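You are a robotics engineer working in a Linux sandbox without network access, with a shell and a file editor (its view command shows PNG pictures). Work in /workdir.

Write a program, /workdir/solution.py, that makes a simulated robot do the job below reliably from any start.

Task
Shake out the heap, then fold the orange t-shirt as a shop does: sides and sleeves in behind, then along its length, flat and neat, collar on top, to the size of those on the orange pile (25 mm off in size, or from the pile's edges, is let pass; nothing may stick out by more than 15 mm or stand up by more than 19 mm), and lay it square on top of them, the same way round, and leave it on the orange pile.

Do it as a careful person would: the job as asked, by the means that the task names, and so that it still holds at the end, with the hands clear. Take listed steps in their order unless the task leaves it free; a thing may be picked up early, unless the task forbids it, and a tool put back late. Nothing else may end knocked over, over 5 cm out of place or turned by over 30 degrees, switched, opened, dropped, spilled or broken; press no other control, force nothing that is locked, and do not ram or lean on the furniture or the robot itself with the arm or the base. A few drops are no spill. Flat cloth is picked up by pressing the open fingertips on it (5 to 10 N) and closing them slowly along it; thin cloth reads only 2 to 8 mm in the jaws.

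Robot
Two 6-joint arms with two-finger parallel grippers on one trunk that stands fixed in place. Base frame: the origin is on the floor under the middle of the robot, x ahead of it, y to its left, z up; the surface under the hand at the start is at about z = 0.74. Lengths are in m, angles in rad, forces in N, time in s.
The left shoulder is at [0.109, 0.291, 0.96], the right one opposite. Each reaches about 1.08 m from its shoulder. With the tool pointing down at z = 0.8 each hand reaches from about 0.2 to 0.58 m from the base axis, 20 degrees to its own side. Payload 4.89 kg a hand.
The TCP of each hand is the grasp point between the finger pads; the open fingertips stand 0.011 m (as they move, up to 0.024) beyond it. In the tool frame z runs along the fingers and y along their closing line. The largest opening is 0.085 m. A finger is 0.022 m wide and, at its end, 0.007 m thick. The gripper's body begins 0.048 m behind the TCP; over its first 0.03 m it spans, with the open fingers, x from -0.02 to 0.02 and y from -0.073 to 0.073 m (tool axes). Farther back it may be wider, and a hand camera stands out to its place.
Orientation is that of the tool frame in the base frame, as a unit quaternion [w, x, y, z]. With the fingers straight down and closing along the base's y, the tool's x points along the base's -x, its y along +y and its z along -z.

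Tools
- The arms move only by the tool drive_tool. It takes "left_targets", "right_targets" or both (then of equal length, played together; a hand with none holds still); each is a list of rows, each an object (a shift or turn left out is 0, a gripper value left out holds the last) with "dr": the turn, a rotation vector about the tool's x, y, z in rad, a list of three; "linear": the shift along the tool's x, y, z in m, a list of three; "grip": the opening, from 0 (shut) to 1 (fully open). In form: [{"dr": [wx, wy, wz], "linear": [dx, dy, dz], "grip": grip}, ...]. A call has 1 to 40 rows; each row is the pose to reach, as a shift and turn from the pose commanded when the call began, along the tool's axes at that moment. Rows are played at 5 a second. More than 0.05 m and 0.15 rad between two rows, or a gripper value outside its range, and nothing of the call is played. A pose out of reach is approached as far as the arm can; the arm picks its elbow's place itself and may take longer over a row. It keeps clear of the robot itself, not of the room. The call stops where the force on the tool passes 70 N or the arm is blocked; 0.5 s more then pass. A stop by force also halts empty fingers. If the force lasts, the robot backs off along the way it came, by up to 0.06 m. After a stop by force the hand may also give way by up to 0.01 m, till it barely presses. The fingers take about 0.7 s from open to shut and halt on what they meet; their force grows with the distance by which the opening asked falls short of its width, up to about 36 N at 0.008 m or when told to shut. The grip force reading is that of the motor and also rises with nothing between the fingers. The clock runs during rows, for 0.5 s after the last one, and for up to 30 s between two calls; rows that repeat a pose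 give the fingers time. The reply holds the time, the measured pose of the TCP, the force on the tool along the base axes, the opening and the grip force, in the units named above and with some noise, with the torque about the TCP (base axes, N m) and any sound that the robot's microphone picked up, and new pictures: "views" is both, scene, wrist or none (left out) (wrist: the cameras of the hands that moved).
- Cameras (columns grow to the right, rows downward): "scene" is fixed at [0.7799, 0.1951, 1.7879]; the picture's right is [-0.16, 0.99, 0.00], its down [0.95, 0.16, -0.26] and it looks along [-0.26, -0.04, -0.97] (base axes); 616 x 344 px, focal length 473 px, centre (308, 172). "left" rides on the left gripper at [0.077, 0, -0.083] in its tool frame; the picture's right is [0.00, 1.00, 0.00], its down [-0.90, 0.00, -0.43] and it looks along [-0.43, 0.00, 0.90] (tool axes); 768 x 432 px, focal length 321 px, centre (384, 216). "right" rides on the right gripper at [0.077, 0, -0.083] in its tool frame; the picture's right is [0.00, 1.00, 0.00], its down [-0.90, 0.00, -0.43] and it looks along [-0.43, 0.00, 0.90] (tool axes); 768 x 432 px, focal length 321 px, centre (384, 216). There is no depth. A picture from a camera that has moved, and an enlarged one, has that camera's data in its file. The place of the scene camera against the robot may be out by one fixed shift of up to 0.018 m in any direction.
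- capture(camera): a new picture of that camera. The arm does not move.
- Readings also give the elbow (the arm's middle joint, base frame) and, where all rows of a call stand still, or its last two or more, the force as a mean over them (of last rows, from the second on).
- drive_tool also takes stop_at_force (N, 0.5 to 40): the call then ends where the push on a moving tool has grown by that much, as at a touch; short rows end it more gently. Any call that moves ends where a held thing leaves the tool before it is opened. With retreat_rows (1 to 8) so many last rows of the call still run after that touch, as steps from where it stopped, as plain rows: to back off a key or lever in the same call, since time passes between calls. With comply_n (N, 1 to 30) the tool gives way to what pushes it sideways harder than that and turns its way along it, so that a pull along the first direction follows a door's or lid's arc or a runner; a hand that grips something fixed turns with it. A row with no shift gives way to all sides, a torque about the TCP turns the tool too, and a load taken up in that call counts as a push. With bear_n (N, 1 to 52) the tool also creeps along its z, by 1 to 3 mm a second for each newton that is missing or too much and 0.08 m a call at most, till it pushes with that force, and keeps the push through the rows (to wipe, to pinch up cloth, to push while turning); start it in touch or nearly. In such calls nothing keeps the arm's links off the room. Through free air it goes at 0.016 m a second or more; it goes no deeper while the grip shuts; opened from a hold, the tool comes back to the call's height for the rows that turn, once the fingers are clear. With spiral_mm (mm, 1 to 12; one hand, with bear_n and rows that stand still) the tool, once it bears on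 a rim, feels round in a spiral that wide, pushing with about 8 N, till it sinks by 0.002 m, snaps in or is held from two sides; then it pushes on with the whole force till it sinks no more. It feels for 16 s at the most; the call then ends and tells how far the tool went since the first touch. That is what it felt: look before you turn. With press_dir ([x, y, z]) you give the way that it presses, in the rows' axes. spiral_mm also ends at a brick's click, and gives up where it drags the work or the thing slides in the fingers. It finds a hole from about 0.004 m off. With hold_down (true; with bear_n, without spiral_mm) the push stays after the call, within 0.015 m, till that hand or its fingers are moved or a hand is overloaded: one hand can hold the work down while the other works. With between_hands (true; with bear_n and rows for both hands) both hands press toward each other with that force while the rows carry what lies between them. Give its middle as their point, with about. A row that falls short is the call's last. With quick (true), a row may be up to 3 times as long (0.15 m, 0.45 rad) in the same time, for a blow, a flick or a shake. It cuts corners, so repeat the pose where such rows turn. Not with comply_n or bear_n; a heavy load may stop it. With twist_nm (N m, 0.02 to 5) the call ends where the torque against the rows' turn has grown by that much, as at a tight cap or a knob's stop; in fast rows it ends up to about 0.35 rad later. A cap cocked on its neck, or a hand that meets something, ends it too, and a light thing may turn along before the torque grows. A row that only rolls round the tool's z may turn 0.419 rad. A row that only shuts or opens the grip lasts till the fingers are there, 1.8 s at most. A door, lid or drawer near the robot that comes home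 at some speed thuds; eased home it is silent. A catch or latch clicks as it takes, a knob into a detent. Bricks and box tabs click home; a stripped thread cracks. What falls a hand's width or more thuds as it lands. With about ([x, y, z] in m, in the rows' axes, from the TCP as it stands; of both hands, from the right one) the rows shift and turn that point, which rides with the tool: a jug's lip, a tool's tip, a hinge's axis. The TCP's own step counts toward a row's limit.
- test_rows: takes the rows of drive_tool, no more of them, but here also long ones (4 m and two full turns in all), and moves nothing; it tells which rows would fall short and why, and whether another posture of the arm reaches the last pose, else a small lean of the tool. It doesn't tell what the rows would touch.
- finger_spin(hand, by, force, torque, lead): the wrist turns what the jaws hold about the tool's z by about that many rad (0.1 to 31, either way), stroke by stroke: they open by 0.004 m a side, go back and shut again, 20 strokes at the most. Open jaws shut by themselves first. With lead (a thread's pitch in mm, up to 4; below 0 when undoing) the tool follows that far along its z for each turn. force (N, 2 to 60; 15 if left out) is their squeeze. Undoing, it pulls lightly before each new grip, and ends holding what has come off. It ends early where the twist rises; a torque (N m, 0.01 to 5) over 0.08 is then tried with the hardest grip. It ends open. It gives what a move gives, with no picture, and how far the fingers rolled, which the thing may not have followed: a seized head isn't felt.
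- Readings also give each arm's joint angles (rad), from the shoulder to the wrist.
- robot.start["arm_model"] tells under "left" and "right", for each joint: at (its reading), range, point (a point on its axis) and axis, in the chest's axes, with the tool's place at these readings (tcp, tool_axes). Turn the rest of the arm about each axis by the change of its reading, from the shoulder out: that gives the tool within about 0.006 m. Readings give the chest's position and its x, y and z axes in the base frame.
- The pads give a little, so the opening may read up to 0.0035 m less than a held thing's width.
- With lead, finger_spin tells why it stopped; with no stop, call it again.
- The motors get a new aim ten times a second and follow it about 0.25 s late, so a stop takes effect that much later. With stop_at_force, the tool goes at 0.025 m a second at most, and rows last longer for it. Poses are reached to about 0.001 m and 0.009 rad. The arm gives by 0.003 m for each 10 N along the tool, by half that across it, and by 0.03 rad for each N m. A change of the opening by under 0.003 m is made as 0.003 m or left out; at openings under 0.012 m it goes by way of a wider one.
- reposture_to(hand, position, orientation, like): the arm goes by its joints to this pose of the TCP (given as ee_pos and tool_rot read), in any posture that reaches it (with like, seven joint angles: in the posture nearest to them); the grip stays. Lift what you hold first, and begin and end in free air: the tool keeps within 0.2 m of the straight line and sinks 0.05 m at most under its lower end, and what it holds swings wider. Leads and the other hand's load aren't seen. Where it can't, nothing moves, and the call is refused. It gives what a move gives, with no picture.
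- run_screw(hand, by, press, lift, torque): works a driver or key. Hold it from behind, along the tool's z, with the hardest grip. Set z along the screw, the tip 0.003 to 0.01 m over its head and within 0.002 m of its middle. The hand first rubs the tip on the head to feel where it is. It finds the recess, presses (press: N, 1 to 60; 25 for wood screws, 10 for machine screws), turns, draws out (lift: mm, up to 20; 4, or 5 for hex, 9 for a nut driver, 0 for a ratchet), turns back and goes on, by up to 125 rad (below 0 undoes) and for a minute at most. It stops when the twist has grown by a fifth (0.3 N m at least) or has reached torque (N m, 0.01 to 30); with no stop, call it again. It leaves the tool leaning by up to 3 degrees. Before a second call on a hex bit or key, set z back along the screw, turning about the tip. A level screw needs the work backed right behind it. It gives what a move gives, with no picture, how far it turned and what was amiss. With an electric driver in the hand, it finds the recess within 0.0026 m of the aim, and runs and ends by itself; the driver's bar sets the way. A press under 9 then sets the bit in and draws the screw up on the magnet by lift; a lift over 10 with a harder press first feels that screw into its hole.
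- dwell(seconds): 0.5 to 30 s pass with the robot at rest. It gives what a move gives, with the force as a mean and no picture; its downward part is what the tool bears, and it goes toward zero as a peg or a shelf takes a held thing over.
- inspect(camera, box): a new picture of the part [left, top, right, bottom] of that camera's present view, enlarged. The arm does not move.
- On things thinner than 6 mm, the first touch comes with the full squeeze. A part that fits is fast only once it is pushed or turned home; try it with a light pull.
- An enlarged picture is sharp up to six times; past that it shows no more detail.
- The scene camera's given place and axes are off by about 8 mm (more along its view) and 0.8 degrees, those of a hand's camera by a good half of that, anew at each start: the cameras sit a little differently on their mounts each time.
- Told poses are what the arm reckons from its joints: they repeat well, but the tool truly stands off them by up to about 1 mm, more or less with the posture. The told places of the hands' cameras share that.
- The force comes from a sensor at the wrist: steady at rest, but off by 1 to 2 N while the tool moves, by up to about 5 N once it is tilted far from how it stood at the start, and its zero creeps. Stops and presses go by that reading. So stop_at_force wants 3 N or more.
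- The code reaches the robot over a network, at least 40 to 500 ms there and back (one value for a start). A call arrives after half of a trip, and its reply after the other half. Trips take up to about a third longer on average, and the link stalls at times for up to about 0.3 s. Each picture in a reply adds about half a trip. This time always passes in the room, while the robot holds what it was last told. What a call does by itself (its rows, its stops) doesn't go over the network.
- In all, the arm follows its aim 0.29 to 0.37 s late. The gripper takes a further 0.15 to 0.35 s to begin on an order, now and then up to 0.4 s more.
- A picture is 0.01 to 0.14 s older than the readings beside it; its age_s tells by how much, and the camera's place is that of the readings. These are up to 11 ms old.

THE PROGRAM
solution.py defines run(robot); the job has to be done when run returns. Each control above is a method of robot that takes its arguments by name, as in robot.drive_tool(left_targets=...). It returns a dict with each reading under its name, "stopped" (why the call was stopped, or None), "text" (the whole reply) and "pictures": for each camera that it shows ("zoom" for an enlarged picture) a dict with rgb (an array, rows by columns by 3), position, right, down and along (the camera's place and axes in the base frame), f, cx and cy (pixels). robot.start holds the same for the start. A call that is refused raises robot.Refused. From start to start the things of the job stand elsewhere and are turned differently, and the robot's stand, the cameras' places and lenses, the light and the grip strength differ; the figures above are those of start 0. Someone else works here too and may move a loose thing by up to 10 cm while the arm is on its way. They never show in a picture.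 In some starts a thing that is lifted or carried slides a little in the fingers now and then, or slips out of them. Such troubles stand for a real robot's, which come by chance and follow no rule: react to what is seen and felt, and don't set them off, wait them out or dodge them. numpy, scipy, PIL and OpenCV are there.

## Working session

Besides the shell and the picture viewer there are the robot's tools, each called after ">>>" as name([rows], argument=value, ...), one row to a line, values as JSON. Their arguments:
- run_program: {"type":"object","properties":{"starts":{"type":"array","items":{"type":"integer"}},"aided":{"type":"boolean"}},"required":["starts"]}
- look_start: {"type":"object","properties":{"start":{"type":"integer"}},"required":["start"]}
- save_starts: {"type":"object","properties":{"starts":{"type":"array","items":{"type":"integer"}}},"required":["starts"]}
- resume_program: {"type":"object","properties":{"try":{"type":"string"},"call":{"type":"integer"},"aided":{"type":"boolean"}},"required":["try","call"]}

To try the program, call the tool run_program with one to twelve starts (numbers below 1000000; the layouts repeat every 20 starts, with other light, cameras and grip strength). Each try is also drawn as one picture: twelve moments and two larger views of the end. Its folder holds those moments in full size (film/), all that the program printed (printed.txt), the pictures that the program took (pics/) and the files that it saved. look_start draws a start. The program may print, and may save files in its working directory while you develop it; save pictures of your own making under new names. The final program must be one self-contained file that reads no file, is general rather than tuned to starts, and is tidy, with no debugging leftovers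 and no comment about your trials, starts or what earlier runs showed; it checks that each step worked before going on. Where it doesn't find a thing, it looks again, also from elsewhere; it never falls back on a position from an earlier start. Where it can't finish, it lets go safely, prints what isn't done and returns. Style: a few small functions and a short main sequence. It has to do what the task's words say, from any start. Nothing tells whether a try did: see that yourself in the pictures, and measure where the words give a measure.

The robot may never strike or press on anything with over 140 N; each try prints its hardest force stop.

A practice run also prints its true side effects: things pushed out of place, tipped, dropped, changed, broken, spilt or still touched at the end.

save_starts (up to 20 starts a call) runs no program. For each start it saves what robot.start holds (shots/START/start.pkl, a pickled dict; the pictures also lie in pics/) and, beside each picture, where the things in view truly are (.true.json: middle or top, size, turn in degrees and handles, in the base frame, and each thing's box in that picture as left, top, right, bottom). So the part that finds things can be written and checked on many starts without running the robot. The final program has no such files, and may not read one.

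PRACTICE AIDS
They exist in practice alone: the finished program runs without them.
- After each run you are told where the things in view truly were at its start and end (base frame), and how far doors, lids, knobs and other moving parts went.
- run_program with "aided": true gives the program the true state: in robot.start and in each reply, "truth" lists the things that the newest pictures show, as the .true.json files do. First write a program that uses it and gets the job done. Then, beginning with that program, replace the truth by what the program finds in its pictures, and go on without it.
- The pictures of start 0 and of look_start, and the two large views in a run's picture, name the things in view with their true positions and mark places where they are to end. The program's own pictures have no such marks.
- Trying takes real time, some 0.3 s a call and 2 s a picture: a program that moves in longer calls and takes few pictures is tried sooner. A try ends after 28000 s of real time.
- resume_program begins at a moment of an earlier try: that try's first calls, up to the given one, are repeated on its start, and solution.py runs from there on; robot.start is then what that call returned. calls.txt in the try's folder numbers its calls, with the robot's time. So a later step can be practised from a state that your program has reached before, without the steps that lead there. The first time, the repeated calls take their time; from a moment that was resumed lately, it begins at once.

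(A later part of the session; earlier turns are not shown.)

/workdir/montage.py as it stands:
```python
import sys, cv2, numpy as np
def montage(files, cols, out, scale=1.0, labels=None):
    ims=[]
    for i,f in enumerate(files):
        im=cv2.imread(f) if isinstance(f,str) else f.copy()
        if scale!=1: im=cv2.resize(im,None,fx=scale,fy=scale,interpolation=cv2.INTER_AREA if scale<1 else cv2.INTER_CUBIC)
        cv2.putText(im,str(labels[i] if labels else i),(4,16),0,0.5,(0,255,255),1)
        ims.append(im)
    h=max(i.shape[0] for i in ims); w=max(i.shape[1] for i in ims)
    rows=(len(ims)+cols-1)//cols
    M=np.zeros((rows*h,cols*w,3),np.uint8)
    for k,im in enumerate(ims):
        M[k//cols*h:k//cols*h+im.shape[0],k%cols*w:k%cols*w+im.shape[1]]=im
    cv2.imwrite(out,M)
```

>>> run_program(starts=[0,1,4,7,2,9,11,13], aided=true)

```text
start 0: the program crashed; ended at 13 s after 5 calls; force stops 0; side effects: ts shirt is still touched; picture: runs/003_start0/film.png
truly, at the start (base frame, m): orange pile top [0.593, 0.326, 0.79], turned -97.0 degrees; orange t-shirt middle [0.6, -0.112, 0.794], its own corners (two of the hem, then the upper outer ends) [[0.518, -0.073, 0.742], [0.543, -0.09, 0.742], [0.512, -0.16, 0.766], [0.523, -0.153, 0.741]], the middle of its top edge [0.63, -0.121, 0.827], 10% lying open; folded orange t-shirt middle [0.586, 0.323, 0.775], turned -96.0 degrees; folded orange t-shirt middle [0.602, 0.32, 0.755], turned -98.0 degrees; polishing cloth middle [0.715, 0.607, 0.759], its own corners [[0.86, 0.567, 0.741], [0.738, 0.556, 0.741], [0.621, 0.708, 0.758], [0.714, 0.569, 0.782]], 23% lying open; shirt board middle [0.593, 0.326, 0.743], turned -97.0 degrees
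truly, at the end (base frame, m): orange pile top [0.593, 0.326, 0.79], turned -97.0 degrees; orange t-shirt middle [0.595, -0.08, 1.224], its own corners (two of the hem, then the upper outer ends) [[0.516, -0.066, 0.932], [0.601, -0.101, 0.905], [0.565, -0.137, 1.126], [0.533, -0.107, 1.232]], the middle of its top edge [0.588, -0.086, 1.447], 8% lying open; folded orange t-shirt middle [0.586, 0.323, 0.775], turned -96.0 degrees; folded orange t-shirt middle [0.602, 0.32, 0.755], turned -98.0 degrees; shirt board middle [0.593, 0.326, 0.743], turned -97.0 degrees
.753], [0.662, -0.032, 0.796], [0.523, 0.002, 0.763]], 'top_z': 0.875, 'own_corners': [[0.518, -0.072, 0.742], [0.544, -0.09, 0.741], [0.508, -0.163, 0.765], [0.522, -0.154, 0.741]], 'lies_open': 0.1, 'neck': [0.613, -0.105, 0.794]}
[211s real, t=9.6] hang stopped=None
     left [0.5004, 0.2594, 1.02] F [-1.0, 0.3, -1.2] gap 0.0853 0.0 q [-0.457, -0.086, 0.0, 2.196, 1.602, 0.565, -2.152]
     right [0.5598, -0.1004, 1.4489] F [1.1, 1.1, -0.6] gap 0.008 33.1 q [0.209, -0.166, 0.0, 1.463, 2.311, 1.258, -0.192]
      {'name': 'orange t-shirt', 'centre': [0.593, -0.08, 1.226], 'corners': [[0.486, -0.041, 1.062], [0.55, -0.156, 1.229], [0.702, -0.076, 1.159], [0.666, -0.007, 0.975]], 'top_z': 1.482, 'own_corners': [[0.511, -0.06, 0.939], [0.584, -0.103, 0.912], [0.566, -0.135, 1.13], [0.531, -0.106, 1.233]], 'lies_open': 0.08, 'neck': [0.588, -0.086, 1.447]}
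[253s real, t=12.5] shaken stopped=None
     left [0.5001, 0.2598, 1.0201] F [-1.4, 0.1, -1.7] gap 0.0853 0.0 q [-0.457, -0.086, 0.0, 2.196, 1.6, 0.567, -2.152]
     right [0.5598, -0.1001, 1.4488] F [1.4, 0.8, -0.7] gap 0.008 33.1 q [0.213, -0.168, 0.0, 1.466, 2.321, 1.264, -0.185]
      {'name': 'orange t-shirt', 'centre': [0.595, -0.08, 1.224], 'corners': [[0.492, -0.045, 1.043], [0.546, -0.152, 1.227], [0.702, -0.061, 1.157], [0.66, 0.002, 0.973]], 'top_z': 1.481, 'own_corners': [[0.515, -0.067, 0.932], [0.6, -0.102, 0.905], [0.565, -0.135, 1.126], [0.535, -0.108, 1.232]], 'lies_open': 0.08, 'neck': [0.588, -0.086, 1.447]}
      {'name': 'orange t-shirt', 'centre': [0.595, -0.08, 1.224], 'corners': [[0.493, -0.045, 1.043], [0.546, -0.153, 1.227], [0.701, -0.061, 1.157], [0.66, 0.001, 0.973]], 'top_z': 1.481, 'own_corners': [[0.516, -0.066, 0.932], [0.6, -0.102, 0.906], [0.565, -0.136, 1.126], [0.533, -0.107, 1.232]], 'lies_open': 0.07, 'neck': [0.588, -0.086, 1.447]}
Traceback (most recent call last):
  File "solution.py", line 179, in run
    hang_and_catch(g, "right", thr, True)
    ~~~~~~~~~~~~~~^^^^^^^^^^^^^^^^^^^^^^^
  File "solution.py", line 160, in hang_and_catch
    pic = g.snap(o); low = hanging_tip(pic, g.pos(h), thr[o]); print("low", g.last2["t"], low, "length", p[2] - low[2])
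                                                                            ~~~~~~~^^^^^
KeyError: 't'

start 1: the program crashed; ended at 13 s after 5 calls; force stops 0; side effects: ts shirt is still touched; picture: runs/003_start1/film.png
truly, at the start (base frame, m): orange pile top [0.585, 0.332, 0.79], turned -87.0 degrees; orange t-shirt middle [0.616, -0.108, 0.794], its own corners (two of the hem, then the upper outer ends) [[0.698, -0.147, 0.742], [0.673, -0.13, 0.742], [0.704, -0.06, 0.766], [0.693, -0.067, 0.741]], the middle of its top edge [0.586, -0.099, 0.827], 10% lying open; folded orange t-shirt middle [0.579, 0.327, 0.775], turned -86.0 degrees; folded orange t-shirt middle [0.594, 0.336, 0.755], turned -89.0 degrees; shirt board middle [0.585, 0.332, 0.743], turned -87.0 degrees; polishing cloth middle [0.715, 0.607, 0.759], its own corners [[0.86, 0.567, 0.741], [0.738, 0.556, 0.741], [0.621, 0.708, 0.758], [0.714, 0.569, 0.782]], 23% lying open
truly, at the end (base frame, m): orange pile top [0.585, 0.332, 0.79], turned -87.0 degrees; orange t-shirt middle [0.566, -0.094, 1.192], its own corners (two of the hem, then the upper outer ends) [[0.602, -0.076, 0.883], [0.52, -0.084, 0.832], [0.517, -0.008, 1.164], [0.653, -0.002, 1.296]], the middle of its top edge [0.569, -0.091, 1.423], 8% lying open; folded orange t-shirt middle [0.579, 0.327, 0.775], turned -86.0 degrees; folded orange t-shirt middle [0.594, 0.336, 0.755], turned -89.0 degrees; shirt board middle [0.585, 0.332, 0.743], turned -87.0 degrees
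.699, -0.017, 0.77], [0.605, 0.004, 0.753]], 'top_z': 0.876, 'own_corners': [[0.698, -0.148, 0.742], [0.672, -0.13, 0.741], [0.706, -0.057, 0.765], [0.694, -0.066, 0.741]], 'lies_open': 0.1, 'neck': [0.601, -0.118, 0.797]}
[236s real, t=10.6] hang stopped=None
     left [0.4999, 0.2596, 1.0197] F [-1.4, -3.2, -3.2] gap 0.0852 0.3 q [-0.457, -0.091, 0.0, 2.201, 1.613, 0.565, -2.145]
     right [0.5603, -0.1003, 1.4497] F [0.2, -0.9, -2.5] gap 0.0092 25.0 q [0.211, -0.164, 0.0, 1.461, 2.313, 1.26, -0.19]
      {'name': 'orange t-shirt', 'centre': [0.564, -0.092, 1.196], 'corners': [[0.47, -0.209, 0.902], [0.539, -0.231, 0.912], [0.673, -0.025, 1.299], [0.543, 0.012, 1.171]], 'top_z': 1.47, 'own_corners': [[0.603, -0.072, 0.891], [0.535, -0.075, 0.84], [0.562, 0.013, 1.173], [0.67, -0.016, 1.301]], 'lies_open': 0.09, 'neck': [0.568, -0.091, 1.423]}
[281s real, t=13.3] shaken stopped=None
     left [0.5, 0.2598, 1.0196] F [-1.0, -3.1, -3.1] gap 0.0852 0.1 q [-0.457, -0.091, 0.0, 2.201, 1.614, 0.567, -2.143]
     right [0.5604, -0.1007, 1.4492] F [0.2, -1.5, -1.9] gap 0.0092 23.8 q [0.213, -0.166, 0.0, 1.463, 2.316, 1.265, -0.183]
      {'name': 'orange t-shirt', 'centre': [0.565, -0.094, 1.192], 'corners': [[0.469, -0.056, 0.992], [0.486, -0.206, 0.894], [0.598, -0.193, 0.903], [0.655, -0.004, 1.297]], 'top_z': 1.469, 'own_corners': [[0.6, -0.078, 0.883], [0.52, -0.085, 0.832], [0.514, -0.007, 1.164], [0.655, -0.004, 1.297]], 'lies_open': 0.09, 'neck': [0.569, -0.091, 1.423]}
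      {'name': 'orange t-shirt', 'centre': [0.565, -0.094, 1.192], 'corners': [[0.469, -0.056, 0.992], [0.484, -0.205, 0.894], [0.597, -0.193, 0.903], [0.654, -0.003, 1.297]], 'top_z': 1.469, 'own_corners': [[0.601, -0.077, 0.883], [0.52, -0.085, 0.832], [0.516, -0.008, 1.164], [0.654, -0.003, 1.297]], 'lies_open': 0.09, 'neck': [0.569, -0.091, 1.423]}
Traceback (most recent call last):
  File "solution.py", line 179, in run
    hang_and_catch(g, "right", thr, True)
    ~~~~~~~~~~~~~~^^^^^^^^^^^^^^^^^^^^^^^
  File "solution.py", line 160, in hang_and_catch
    pic = g.snap(o); low = hanging_tip(pic, g.pos(h), thr[o]); print("low", g.last2["t"], low, "length", p[2] - low[2])
                                                                            ~~~~~~~^^^^^
KeyError: 't'

start 4: the program crashed; ended at 12 s after 5 calls; force stops 0; side effects: ts shirt is still touched; picture: runs/003_start4/film.png
truly, at the start (base frame, m): orange pile top [0.579, 0.306, 0.79], turned -80.0 degrees; orange t-shirt middle [0.6, -0.087, 0.784], its own corners (two of the hem, then the upper outer ends) [[0.506, -0.095, 0.743], [0.61, -0.069, 0.742], [0.519, -0.212, 0.752], [0.531, -0.028, 0.741]], the middle of its top edge [0.709, -0.119, 0.744], 12% lying open; folded orange t-shirt middle [0.573, 0.301, 0.775], turned -79.0 degrees; folded orange t-shirt middle [0.586, 0.315, 0.755], turned -81.0 degrees; shirt board middle [0.579, 0.306, 0.743], turned -80.0 degrees; polishing cloth middle [0.715, 0.607, 0.759], its own corners [[0.86, 0.567, 0.741], [0.738, 0.556, 0.741], [0.621, 0.708, 0.758], [0.713, 0.57, 0.782]], 23% lying open
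truly, at the end (base frame, m): orange pile top [0.579, 0.306, 0.79], turned -80.0 degrees; orange t-shirt middle [0.597, -0.082, 1.252], its own corners (two of the hem, then the upper outer ends) [[0.548, -0.065, 1.159], [0.573, -0.096, 1.121], [0.631, -0.158, 1.054], [0.568, -0.022, 1.073]], the middle of its top edge [0.685, -0.068, 1.136], 9% lying open; folded orange t-shirt middle [0.573, 0.301, 0.775], turned -79.0 degrees; folded orange t-shirt middle [0.586, 0.315, 0.755], turned -81.0 degrees; shirt board middle [0.579, 0.306, 0.743], turned -80.0 degrees
0.234, 0.748], [0.709, -0.16, 0.75], [0.662, -0.011, 0.793]], 'top_z': 0.85, 'own_corners': [[0.506, -0.095, 0.743], [0.61, -0.068, 0.741], [0.521, -0.214, 0.752], [0.531, -0.027, 0.741]], 'lies_open': 0.12, 'neck': [0.71, -0.12, 0.744]}
[180s real, t=9.6] hang stopped=None
     left [0.5, 0.2597, 1.0199] F [0.7, 0.6, 0.1] gap 0.0853 0.0 q [-0.457, -0.086, 0.0, 2.194, 1.6, 0.571, -2.15]
     right [0.5626, -0.1014, 1.45] F [-3.7, -1.3, -6.4] gap 0.0068 16.6 q [0.206, -0.161, 0.0, 1.454, 2.306, 1.255, -0.187]
      {'name': 'orange t-shirt', 'centre': [0.599, -0.081, 1.255], 'corners': [[0.494, -0.058, 1.186], [0.613, -0.181, 1.07], [0.704, -0.091, 1.134], [0.65, 0.032, 1.132]], 'top_z': 1.469, 'own_corners': [[0.542, -0.073, 1.164], [0.575, -0.083, 1.129], [0.63, -0.16, 1.057], [0.566, -0.018, 1.077]], 'lies_open': 0.09, 'neck': [0.692, -0.065, 1.14]}
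[220s real, t=12.2] shaken stopped=None
     left [0.4999, 0.26, 1.02] F [0.5, -0.2, -0.4] gap 0.0853 0.0 q [-0.457, -0.086, 0.0, 2.194, 1.6, 0.571, -2.15]
     right [0.5627, -0.1015, 1.4492] F [-3.4, -1.3, -6.4] gap 0.0068 17.0 q [0.204, -0.162, 0.0, 1.457, 2.309, 1.251, -0.187]
      {'name': 'orange t-shirt', 'centre': [0.597, -0.082, 1.252], 'corners': [[0.49, -0.056, 1.186], [0.612, -0.18, 1.096], [0.698, -0.09, 1.129], [0.653, 0.024, 1.128]], 'top_z': 1.468, 'own_corners': [[0.545, -0.067, 1.159], [0.573, -0.098, 1.121], [0.633, -0.157, 1.054], [0.567, -0.026, 1.073]], 'lies_open': 0.08, 'neck': [0.684, -0.066, 1.136]}
      {'name': 'orange t-shirt', 'centre': [0.597, -0.082, 1.252], 'corners': [[0.49, -0.054, 1.186], [0.625, -0.184, 1.066], [0.698, -0.091, 1.129], [0.654, 0.024, 1.128]], 'top_z': 1.468, 'own_corners': [[0.545, -0.065, 1.159], [0.573, -0.098, 1.121], [0.632, -0.158, 1.054], [0.567, -0.024, 1.073]], 'lies_open': 0.08, 'neck': [0.684, -0.067, 1.136]}
Traceback (most recent call last):
  File "solution.py", line 179, in run
    hang_and_catch(g, "right", thr, True)
    ~~~~~~~~~~~~~~^^^^^^^^^^^^^^^^^^^^^^^
  File "solution.py", line 160, in hang_and_catch
    pic = g.snap(o); low = hanging_tip(pic, g.pos(h), thr[o]); print("low", g.last2["t"], low, "length", p[2] - low[2])
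                                                                            ~~~~~~~^^^^^
KeyError: 't'

start 7: the program crashed; ended at 15 s after 5 calls; force stops 0; side effects: ts shirt is still touched; picture: runs/003_start7/film.png
truly, at the start (base frame, m): orange pile top [0.583, 0.347, 0.79], turned -84.0 degrees; orange t-shirt middle [0.616, -0.132, 0.784], its own corners (two of the hem, then the upper outer ends) [[0.71, -0.124, 0.743], [0.606, -0.151, 0.742], [0.697, -0.007, 0.752], [0.685, -0.192, 0.741]], the middle of its top edge [0.507, -0.101, 0.744], 12% lying open; folded orange t-shirt middle [0.577, 0.342, 0.775], turned -83.0 degrees; folded orange t-shirt middle [0.592, 0.355, 0.755], turned -85.0 degrees; shirt board middle [0.583, 0.347, 0.743], turned -84.0 degrees
truly, at the end (base frame, m): orange pile top [0.583, 0.347, 0.79], turned -84.0 degrees; orange t-shirt middle [0.587, -0.082, 1.231], its own corners (two of the hem, then the upper outer ends) [[0.663, -0.035, 1.175], [0.617, 0.032, 1.141], [0.504, -0.059, 1.014], [0.654, -0.079, 1.065]], the middle of its top edge [0.569, -0.144, 1.071], 9% lying open; folded orange t-shirt middle [0.577, 0.342, 0.775], turned -83.0 degrees; folded orange t-shirt middle [0.592, 0.355, 0.755], turned -85.0 degrees; shirt board middle [0.583, 0.347, 0.743], turned -84.0 degrees
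793], [0.707, -0.203, 0.742], [0.681, 0.015, 0.747]], 'top_z': 0.85, 'own_corners': [[0.71, -0.124, 0.743], [0.606, -0.152, 0.741], [0.695, -0.005, 0.752], [0.686, -0.192, 0.741]], 'lies_open': 0.12, 'neck': [0.505, -0.099, 0.744]}
[239s real, t=12.6] hang stopped=None
     left [0.5005, 0.2599, 1.0199] F [2.3, 0.2, 0.3] gap 0.0853 0.0 q [-0.459, -0.087, 0.0, 2.197, 1.606, 0.565, -2.154]
     right [0.559, -0.0966, 1.4495] F [-2.8, 1.2, -1.7] gap 0.0073 9.5 q [0.225, -0.161, 0.0, 1.452, 2.306, 1.278, -0.183]
      {'name': 'orange t-shirt', 'centre': [0.588, -0.078, 1.233], 'corners': [[0.493, -0.019, 1.032], [0.604, -0.186, 1.104], [0.653, -0.171, 1.094], [0.66, 0.04, 1.198]], 'top_z': 1.461, 'own_corners': [[0.669, -0.031, 1.181], [0.629, 0.028, 1.144], [0.497, -0.046, 1.019], [0.663, -0.074, 1.069]], 'lies_open': 0.09, 'neck': [0.569, -0.139, 1.073]}
[268s real, t=15.3] shaken stopped=None
     left [0.5005, 0.2597, 1.02] F [2.2, -0.1, 0.3] gap 0.0853 0.0 q [-0.457, -0.087, 0.0, 2.197, 1.607, 0.565, -2.152]
     right [0.5598, -0.0974, 1.4487] F [-2.5, 1.6, -1.4] gap 0.0073 9.2 q [0.222, -0.162, 0.0, 1.463, 2.321, 1.274, -0.185]
      {'name': 'orange t-shirt', 'centre': [0.586, -0.082, 1.231], 'corners': [[0.529, -0.152, 1.037], [0.634, -0.199, 1.087], [0.667, 0.021, 1.211], [0.622, 0.035, 1.154]], 'top_z': 1.461, 'own_corners': [[0.661, -0.035, 1.175], [0.618, 0.031, 1.141], [0.502, -0.059, 1.015], [0.65, -0.077, 1.065]], 'lies_open': 0.09, 'neck': [0.568, -0.144, 1.072]}
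      {'name': 'orange t-shirt', 'centre': [0.587, -0.082, 1.231], 'corners': [[0.53, -0.152, 1.036], [0.634, -0.2, 1.088], [0.666, 0.022, 1.211], [0.621, 0.036, 1.154]], 'top_z': 1.461, 'own_corners': [[0.662, -0.035, 1.175], [0.617, 0.032, 1.142], [0.503, -0.059, 1.015], [0.652, -0.078, 1.065]], 'lies_open': 0.09, 'neck': [0.569, -0.144, 1.072]}
Traceback (most recent call last):
  File "solution.py", line 179, in run
    hang_and_catch(g, "right", thr, True)
    ~~~~~~~~~~~~~~^^^^^^^^^^^^^^^^^^^^^^^
  File "solution.py", line 160, in hang_and_catch
    pic = g.snap(o); low = hanging_tip(pic, g.pos(h), thr[o]); print("low", g.last2["t"], low, "length", p[2] - low[2])
                                                                            ~~~~~~~^^^^^
KeyError: 't'

start 2: the program crashed; ended at 13 s after 5 calls; force stops 0; side effects: ts shirt is still touched; picture: runs/003_start2/film.png
truly, at the start (base frame, m): orange pile top [0.589, 0.296, 0.79], turned -82.0 degrees; orange t-shirt middle [0.616, -0.108, 0.794], its own corners (two of the hem, then the upper outer ends) [[0.698, -0.147, 0.742], [0.673, -0.13, 0.742], [0.704, -0.06, 0.766], [0.693, -0.067, 0.741]], the middle of its top edge [0.586, -0.099, 0.827], 10% lying open; folded orange t-shirt middle [0.583, 0.291, 0.775], turned -80.0 degrees; folded orange t-shirt middle [0.597, 0.306, 0.755], turned -83.0 degrees; shirt board middle [0.589, 0.296, 0.743], turned -82.0 degrees; polishing cloth middle [0.715, 0.607, 0.759], its own corners [[0.86, 0.567, 0.741], [0.738, 0.556, 0.741], [0.621, 0.708, 0.758], [0.714, 0.569, 0.782]], 23% lying open
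truly, at the end (base frame, m): orange pile top [0.589, 0.296, 0.79], turned -82.0 degrees; orange t-shirt middle [0.571, -0.097, 1.197], its own corners (two of the hem, then the upper outer ends) [[0.604, -0.08, 0.885], [0.564, -0.09, 0.834], [0.702, -0.069, 1.192], [0.672, -0.082, 1.293]], the middle of its top edge [0.57, -0.092, 1.422], 9% lying open; folded orange t-shirt middle [0.583, 0.291, 0.775], turned -80.0 degrees; folded orange t-shirt middle [0.597, 0.306, 0.755], turned -83.0 degrees; shirt board middle [0.589, 0.296, 0.743], turned -82.0 degrees
222, 0.763], [0.699, -0.016, 0.77], [0.604, 0.004, 0.752]], 'top_z': 0.876, 'own_corners': [[0.698, -0.148, 0.742], [0.672, -0.13, 0.741], [0.706, -0.057, 0.766], [0.694, -0.066, 0.741]], 'lies_open': 0.1, 'neck': [0.601, -0.118, 0.795]}
[223s real, t=9.9] hang stopped=None
     left [0.5, 0.2597, 1.02] F [-1.2, -1.2, 2.6] gap 0.0851 0.1 q [-0.457, -0.087, 0.0, 2.196, 1.604, 0.567, -2.149]
     right [0.5605, -0.1018, 1.4502] F [2.6, -1.2, 0.3] gap 0.0084 32.0 q [0.202, -0.166, 0.0, 1.459, 2.307, 1.248, -0.19]
      {'name': 'orange t-shirt', 'centre': [0.569, -0.096, 1.2], 'corners': [[0.449, -0.201, 0.903], [0.691, -0.142, 1.29], [0.709, -0.084, 1.184], [0.515, 0.004, 1.052]], 'top_z': 1.467, 'own_corners': [[0.594, -0.068, 0.889], [0.545, -0.077, 0.843], [0.708, -0.083, 1.197], [0.675, -0.09, 1.296]], 'lies_open': 0.09, 'neck': [0.57, -0.092, 1.423]}
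[258s real, t=12.7] shaken stopped=None
     left [0.5, 0.2598, 1.02] F [-1.3, -1.2, 2.5] gap 0.0851 0.0 q [-0.457, -0.087, 0.0, 2.196, 1.604, 0.569, -2.149]
     right [0.5603, -0.1018, 1.4498] F [2.7, -1.1, 0.1] gap 0.0084 32.1 q [0.202, -0.168, 0.0, 1.463, 2.309, 1.248, -0.19]
      {'name': 'orange t-shirt', 'centre': [0.571, -0.097, 1.197], 'corners': [[0.448, -0.158, 0.896], [0.546, -0.208, 0.901], [0.709, -0.08, 1.179], [0.523, -0.005, 1.058]], 'top_z': 1.467, 'own_corners': [[0.602, -0.082, 0.884], [0.563, -0.092, 0.834], [0.704, -0.071, 1.193], [0.673, -0.083, 1.293]], 'lies_open': 0.09, 'neck': [0.57, -0.092, 1.422]}
      {'name': 'orange t-shirt', 'centre': [0.571, -0.097, 1.197], 'corners': [[0.45, -0.157, 0.895], [0.548, -0.207, 0.901], [0.708, -0.079, 1.179], [0.523, -0.006, 1.058]], 'top_z': 1.467, 'own_corners': [[0.603, -0.08, 0.884], [0.563, -0.09, 0.834], [0.703, -0.07, 1.192], [0.672, -0.082, 1.293]], 'lies_open': 0.09, 'neck': [0.57, -0.092, 1.422]}
Traceback (most recent call last):
  File "solution.py", line 179, in run
    hang_and_catch(g, "right", thr, True)
    ~~~~~~~~~~~~~~^^^^^^^^^^^^^^^^^^^^^^^
  File "solution.py", line 160, in hang_and_catch
    pic = g.snap(o); low = hanging_tip(pic, g.pos(h), thr[o]); print("low", g.last2["t"], low, "length", p[2] - low[2])
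                                                                            ~~~~~~~^^^^^
KeyError: 't'

start 9: the program crashed; ended at 17 s after 5 calls; force stops 0; side effects: ts shirt is still touched; picture: runs/003_start9/film.png
truly, at the start (base frame, m): orange pile top [0.593, 0.215, 0.79], turned -72.0 degrees; orange t-shirt middle [0.6, -0.087, 0.784], its own corners (two of the hem, then the upper outer ends) [[0.506, -0.095, 0.743], [0.61, -0.069, 0.742], [0.519, -0.213, 0.752], [0.531, -0.028, 0.741]], the middle of its top edge [0.709, -0.119, 0.744], 12% lying open; folded orange t-shirt middle [0.588, 0.209, 0.775], turned -71.0 degrees; folded orange t-shirt middle [0.599, 0.215, 0.755], turned -74.0 degrees; shirt board middle [0.593, 0.215, 0.743], turned -72.0 degrees
truly, at the end (base frame, m): orange pile top [0.593, 0.215, 0.79], turned -72.0 degrees; orange t-shirt middle [0.594, -0.079, 1.252], its own corners (two of the hem, then the upper outer ends) [[0.541, -0.065, 1.16], [0.571, -0.091, 1.124], [0.629, -0.157, 1.055], [0.563, -0.015, 1.075]], the middle of its top edge [0.672, -0.05, 1.133], 9% lying open; folded orange t-shirt middle [0.588, 0.209, 0.775], turned -71.0 degrees; folded orange t-shirt middle [0.599, 0.215, 0.755], turned -74.0 degrees; shirt board middle [0.593, 0.215, 0.743], turned -72.0 degrees
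 0.747], [0.709, -0.16, 0.75], [0.662, -0.01, 0.792]], 'top_z': 0.849, 'own_corners': [[0.506, -0.096, 0.743], [0.61, -0.068, 0.741], [0.52, -0.214, 0.752], [0.531, -0.028, 0.741]], 'lies_open': 0.12, 'neck': [0.71, -0.12, 0.744]}
[250s real, t=13.1] hang stopped=None
     left [0.4999, 0.26, 1.0199] F [1.8, -2.0, -0.1] gap 0.0851 0.0 q [-0.457, -0.086, 0.0, 2.194, 1.599, 0.569, -2.157]
     right [0.5571, -0.0996, 1.4506] F [1.9, 1.4, -3.1] gap 0.0073 10.8 q [0.218, -0.168, 0.0, 1.459, 2.307, 1.272, -0.187]
      {'name': 'orange t-shirt', 'centre': [0.597, -0.076, 1.256], 'corners': [[0.492, -0.053, 1.18], [0.634, -0.178, 1.071], [0.698, -0.083, 1.1], [0.653, 0.049, 1.131]], 'top_z': 1.467, 'own_corners': [[0.535, -0.07, 1.165], [0.575, -0.085, 1.13], [0.646, -0.153, 1.059], [0.554, -0.004, 1.08]], 'lies_open': 0.1, 'neck': [0.682, -0.032, 1.141]}
[292s real, t=16.0] shaken stopped=None
     left [0.5, 0.2605, 1.0198] F [1.6, -1.9, -0.8] gap 0.0851 0.1 q [-0.459, -0.086, 0.0, 2.194, 1.597, 0.571, -2.155]
     right [0.5576, -0.0994, 1.4499] F [1.3, 0.9, -2.7] gap 0.0073 11.6 q [0.216, -0.171, 0.0, 1.468, 2.321, 1.267, -0.185]
      {'name': 'orange t-shirt', 'centre': [0.593, -0.08, 1.252], 'corners': [[0.487, -0.061, 1.186], [0.618, -0.181, 1.066], [0.686, -0.092, 1.094], [0.657, 0.033, 1.123]], 'top_z': 1.466, 'own_corners': [[0.537, -0.067, 1.16], [0.569, -0.094, 1.124], [0.629, -0.156, 1.054], [0.559, -0.021, 1.074]], 'lies_open': 0.09, 'neck': [0.669, -0.049, 1.132]}
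      {'name': 'orange t-shirt', 'centre': [0.593, -0.08, 1.252], 'corners': [[0.488, -0.049, 1.181], [0.606, -0.184, 1.099], [0.687, -0.097, 1.095], [0.662, 0.029, 1.123]], 'top_z': 1.466, 'own_corners': [[0.539, -0.066, 1.16], [0.568, -0.093, 1.124], [0.628, -0.161, 1.055], [0.558, -0.015, 1.075]], 'lies_open': 0.09, 'neck': [0.671, -0.053, 1.132]}
Traceback (most recent call last):
  File "solution.py", line 179, in run
    hang_and_catch(g, "right", thr, True)
    ~~~~~~~~~~~~~~^^^^^^^^^^^^^^^^^^^^^^^
  File "solution.py", line 160, in hang_and_catch
    pic = g.snap(o); low = hanging_tip(pic, g.pos(h), thr[o]); print("low", g.last2["t"], low, "length", p[2] - low[2])
                                                                            ~~~~~~~^^^^^
KeyError: 't'

start 11: the program crashed; ended at 14 s after 5 calls; force stops 0; side effects: ts shirt is still touched; picture: runs/003_start11/film.png
truly, at the start (base frame, m): orange pile top [0.558, 0.331, 0.79], turned -89.0 degrees; orange t-shirt middle [0.616, -0.133, 0.784], its own corners (two of the hem, then the upper outer ends) [[0.71, -0.125, 0.743], [0.606, -0.151, 0.742], [0.697, -0.007, 0.752], [0.685, -0.192, 0.741]], the middle of its top edge [0.507, -0.101, 0.744], 12% lying open; folded orange t-shirt middle [0.551, 0.327, 0.775], turned -87.0 degrees; folded orange t-shirt middle [0.567, 0.334, 0.755], turned -90.0 degrees; shirt board middle [0.558, 0.331, 0.743], turned -89.0 degrees; polishing cloth middle [0.715, 0.607, 0.759], its own corners [[0.86, 0.567, 0.741], [0.738, 0.556, 0.741], [0.621, 0.708, 0.758], [0.714, 0.569, 0.782]], 23% lying open
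truly, at the end (base frame, m): orange pile top [0.558, 0.331, 0.79], turned -89.0 degrees; orange t-shirt middle [0.58, -0.086, 1.237], its own corners (two of the hem, then the upper outer ends) [[0.66, -0.041, 1.19], [0.646, 0.032, 1.156], [0.487, -0.093, 1.017], [0.647, -0.081, 1.065]], the middle of its top edge [0.55, -0.153, 1.076], 9% lying open; folded orange t-shirt middle [0.551, 0.327, 0.775], turned -87.0 degrees; folded orange t-shirt middle [0.567, 0.334, 0.755], turned -90.0 degrees; shirt board middle [0.558, 0.331, 0.743], turned -89.0 degrees
0.21, 0.792], [0.707, -0.204, 0.742], [0.68, 0.015, 0.748]], 'top_z': 0.85, 'own_corners': [[0.71, -0.124, 0.743], [0.606, -0.152, 0.741], [0.695, -0.005, 0.752], [0.685, -0.192, 0.741]], 'lies_open': 0.12, 'neck': [0.506, -0.1, 0.744]}
[176s real, t=9.9] hang stopped=None
     left [0.5, 0.2603, 1.0201] F [0.3, 0.1, 1.4] gap 0.0851 0.1 q [-0.459, -0.086, 0.0, 2.194, 1.595, 0.565, -2.161]
     right [0.559, -0.0988, 1.4498] F [-0.1, 0.5, -0.2] gap 0.0067 19.4 q [0.218, -0.164, 0.0, 1.454, 2.302, 1.272, -0.185]
      {'name': 'orange t-shirt', 'centre': [0.58, -0.085, 1.239], 'corners': [[0.454, -0.085, 1.032], [0.587, -0.196, 1.097], [0.688, -0.04, 1.192], [0.651, 0.043, 1.195]], 'top_z': 1.464, 'own_corners': [[0.663, -0.028, 1.197], [0.63, 0.046, 1.162], [0.479, -0.097, 1.02], [0.654, -0.076, 1.069]], 'lies_open': 0.1, 'neck': [0.55, -0.159, 1.08]}
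[216s real, t=12.8] shaken stopped=None
     left [0.5001, 0.2602, 1.0201] F [-0.2, -0.3, 1.1] gap 0.0851 0.1 q [-0.459, -0.084, 0.0, 2.194, 1.597, 0.567, -2.157]
     right [0.5588, -0.099, 1.4493] F [0.2, 1.0, 0.4] gap 0.0067 18.9 q [0.215, -0.166, 0.0, 1.464, 2.316, 1.264, -0.185]
      {'name': 'orange t-shirt', 'centre': [0.581, -0.086, 1.237], 'corners': [[0.465, -0.078, 1.028], [0.583, -0.194, 1.106], [0.688, -0.051, 1.197], [0.649, 0.025, 1.167]], 'top_z': 1.464, 'own_corners': [[0.658, -0.037, 1.189], [0.645, 0.026, 1.154], [0.49, -0.091, 1.017], [0.645, -0.078, 1.065]], 'lies_open': 0.09, 'neck': [0.553, -0.152, 1.076]}
      {'name': 'orange t-shirt', 'centre': [0.581, -0.086, 1.237], 'corners': [[0.469, -0.067, 1.029], [0.58, -0.197, 1.106], [0.689, -0.054, 1.19], [0.644, 0.033, 1.168]], 'top_z': 1.464, 'own_corners': [[0.656, -0.038, 1.189], [0.639, 0.033, 1.155], [0.49, -0.086, 1.017], [0.653, -0.086, 1.064]], 'lies_open': 0.09, 'neck': [0.552, -0.153, 1.076]}
Traceback (most recent call last):
  File "solution.py", line 179, in run
    hang_and_catch(g, "right", thr, True)
    ~~~~~~~~~~~~~~^^^^^^^^^^^^^^^^^^^^^^^
  File "solution.py", line 160, in hang_and_catch
    pic = g.snap(o); low = hanging_tip(pic, g.pos(h), thr[o]); print("low", g.last2["t"], low, "length", p[2] - low[2])
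                                                                            ~~~~~~~^^^^^
KeyError: 't'

start 13: the program crashed; ended at 16 s after 5 calls; force stops 0; side effects: ts shirt is still touched; picture: runs/003_start13/film.png
truly, at the start (base frame, m): orange pile top [0.594, 0.293, 0.79], turned -97.0 degrees; orange t-shirt middle [0.6, -0.087, 0.784], its own corners (two of the hem, then the upper outer ends) [[0.506, -0.095, 0.743], [0.61, -0.069, 0.742], [0.519, -0.213, 0.752], [0.531, -0.028, 0.741]], the middle of its top edge [0.709, -0.119, 0.744], 12% lying open; folded orange t-shirt middle [0.588, 0.289, 0.775], turned -96.0 degrees; polishing cloth middle [0.715, 0.607, 0.759], its own corners [[0.86, 0.567, 0.741], [0.738, 0.556, 0.741], [0.621, 0.708, 0.758], [0.714, 0.569, 0.782]], 23% lying open; folded orange t-shirt middle [0.604, 0.287, 0.755], turned -99.0 degrees; shirt board middle [0.594, 0.293, 0.743], turned -97.0 degrees
truly, at the end (base frame, m): orange pile top [0.594, 0.293, 0.79], turned -97.0 degrees; orange t-shirt middle [0.598, -0.078, 1.251], its own corners (two of the hem, then the upper outer ends) [[0.547, -0.06, 1.16], [0.573, -0.094, 1.121], [0.636, -0.147, 1.057], [0.573, -0.015, 1.07]], the middle of its top edge [0.679, -0.076, 1.126], 8% lying open; folded orange t-shirt middle [0.588, 0.289, 0.775], turned -96.0 degrees; folded orange t-shirt middle [0.604, 0.287, 0.755], turned -99.0 degrees; shirt board middle [0.594, 0.293, 0.743], turned -97.0 degrees
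 [0.709, -0.16, 0.75], [0.663, -0.011, 0.792]], 'top_z': 0.85, 'own_corners': [[0.506, -0.096, 0.743], [0.61, -0.068, 0.741], [0.52, -0.214, 0.752], [0.531, -0.028, 0.741]], 'lies_open': 0.12, 'neck': [0.71, -0.12, 0.744]}
[250s real, t=12.8] hang stopped=None
     left [0.4996, 0.2601, 1.0205] F [-1.1, 0.7, 3.0] gap 0.0851 0.1 q [-0.459, -0.091, 0.0, 2.199, 1.607, 0.567, -2.149]
     right [0.5596, -0.0984, 1.4498] F [-0.6, -0.7, -2.5] gap 0.0069 13.1 q [0.218, -0.161, 0.0, 1.452, 2.302, 1.269, -0.185]
      {'name': 'orange t-shirt', 'centre': [0.598, -0.074, 1.253], 'corners': [[0.493, -0.041, 1.185], [0.545, -0.143, 1.257], [0.703, -0.089, 1.125], [0.666, 0.032, 1.132]], 'top_z': 1.469, 'own_corners': [[0.536, -0.065, 1.164], [0.575, -0.084, 1.125], [0.644, -0.14, 1.059], [0.565, -0.007, 1.075]], 'lies_open': 0.09, 'neck': [0.686, -0.067, 1.129]}
[289s real, t=15.5] shaken stopped=None
     left [0.4995, 0.26, 1.0205] F [-1.0, 0.5, 2.9] gap 0.0851 0.0 q [-0.459, -0.093, 0.0, 2.201, 1.611, 0.567, -2.145]
     right [0.56, -0.0985, 1.4498] F [-1.1, -0.6, -3.1] gap 0.0069 12.7 q [0.216, -0.162, 0.0, 1.459, 2.314, 1.265, -0.185]
      {'name': 'orange t-shirt', 'centre': [0.596, -0.079, 1.251], 'corners': [[0.493, -0.039, 1.185], [0.534, -0.148, 1.209], [0.692, -0.094, 1.121], [0.664, 0.013, 1.122]], 'top_z': 1.469, 'own_corners': [[0.543, -0.062, 1.16], [0.573, -0.096, 1.122], [0.636, -0.145, 1.056], [0.568, -0.018, 1.07]], 'lies_open': 0.08, 'neck': [0.675, -0.074, 1.126]}
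      {'name': 'orange t-shirt', 'centre': [0.597, -0.079, 1.251], 'corners': [[0.495, -0.036, 1.184], [0.534, -0.147, 1.208], [0.693, -0.096, 1.122], [0.667, 0.014, 1.122]], 'top_z': 1.469, 'own_corners': [[0.545, -0.06, 1.16], [0.573, -0.095, 1.121], [0.635, -0.146, 1.057], [0.572, -0.016, 1.07]], 'lies_open': 0.08, 'neck': [0.677, -0.075, 1.126]}
Traceback (most recent call last):
  File "solution.py", line 179, in run
    hang_and_catch(g, "right", thr, True)
    ~~~~~~~~~~~~~~^^^^^^^^^^^^^^^^^^^^^^^
  File "solution.py", line 160, in hang_and_catch
    pic = g.snap(o); low = hanging_tip(pic, g.pos(h), thr[o]); print("low", g.last2["t"], low, "length", p[2] - low[2])
                                                                            ~~~~~~~^^^^^
KeyError: 't'
```

```bash
cd /workdir; grep wall runs/*/printed.txt
```

```text
runs/003_start0/printed.txt:wall 1798388840.4056554
runs/003_start1/printed.txt:wall 1798388839.9973395
runs/003_start11/printed.txt:wall 1798388840.0544536
runs/003_start13/printed.txt:wall 1798388840.4189575
runs/003_start2/printed.txt:wall 1798388886.0420725
runs/003_start4/printed.txt:wall 1798388838.0402586
runs/003_start7/printed.txt:wall 1798388881.3989406
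runs/003_start9/printed.txt:wall 1798388840.3695114
```

```bash
cd /workdir; ls runs/003_start0/pics; python3 -c "
from montage import *
import glob
S=[0,1,4,7,2,9,11,13]
f=[cv2.imread(sorted(glob.glob(f'runs/003_start{s}/pics/*left.png'))[-1])[::-1,::-1].copy() for s in S];montage(f,3,'v/a.png',labels=S,scale=.7)
"; cat runs/003_start0/calls.txt runs/003_start9/calls.txt; grep -h 'real' runs/003_start9/printed.txt; grep -A2 shut runs/003_start*/printed.txt | grep right | cut -c1-140
```

```text
000_left.json
000_left.png
000_right.json
000_right.png
000_scene.json
000_scene.png
007_left.json
007_left.png
1 3.0 s drive_tool
2 5.5 s drive_tool
3 9.6 s drive_tool
4 12.5 s drive_tool
5 12.6 s capture
1 3.0 s drive_tool
2 9.0 s drive_tool
3 13.1 s drive_tool
4 16.0 s drive_tool
5 16.3 s capture
[27s real, t=3.0] down stopped=None
[175s real, t=9.0] shut stopped=None
[250s real, t=13.1] hang stopped=None
[292s real, t=16.0] shaken stopped=None
runs/003_start0/printed.txt-     right [0.5997, -0.1123, 0.8208] F [0.5, -0.9, 2.9] gap 0.0088 35.3 q [0.3, 0.534, 0.0, 1.773, 2.306, 1.573,
runs/003_start1/printed.txt-     right [0.6155, -0.1079, 0.8201] F [0.0, 1.4, 2.1] gap 0.01 26.7 q [0.3, 0.564, 0.0, 1.723, 2.286, 1.571, -0
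runs/003_start11/printed.txt-     right [0.6163, -0.1333, 0.8207] F [0.4, -1.0, 2.6] gap 0.0067 19.8 q [0.26, 0.541, 0.0, 1.759, 2.3, 1.569,
runs/003_start13/printed.txt-     right [0.6001, -0.0871, 0.8204] F [-0.3, 0.1, 1.0] gap 0.0071 13.6 q [0.339, 0.557, 0.0, 1.733, 2.293, 1.5
runs/003_start2/printed.txt-     right [0.6158, -0.1078, 0.8201] F [0.5, 0.4, 2.5] gap 0.0091 32.1 q [0.3, 0.564, 0.0, 1.721, 2.285, 1.573, 
runs/003_start4/printed.txt-     right [0.5997, -0.0877, 0.8205] F [0.0, 0.3, 1.4] gap 0.0072 17.3 q [0.34, 0.557, 0.0, 1.735, 2.292, 1.574,
runs/003_start7/printed.txt-     right [0.6154, -0.1325, 0.8207] F [0.4, -0.6, 1.6] gap 0.0076 10.5 q [0.26, 0.541, 0.0, 1.759, 2.302, 1.567
runs/003_start9/printed.txt-     right [0.5995, -0.0871, 0.8197] F [0.4, -0.3, 2.1] gap 0.0076 11.7 q [0.339, 0.559, 0.0, 1.731, 2.286, 1.56
```

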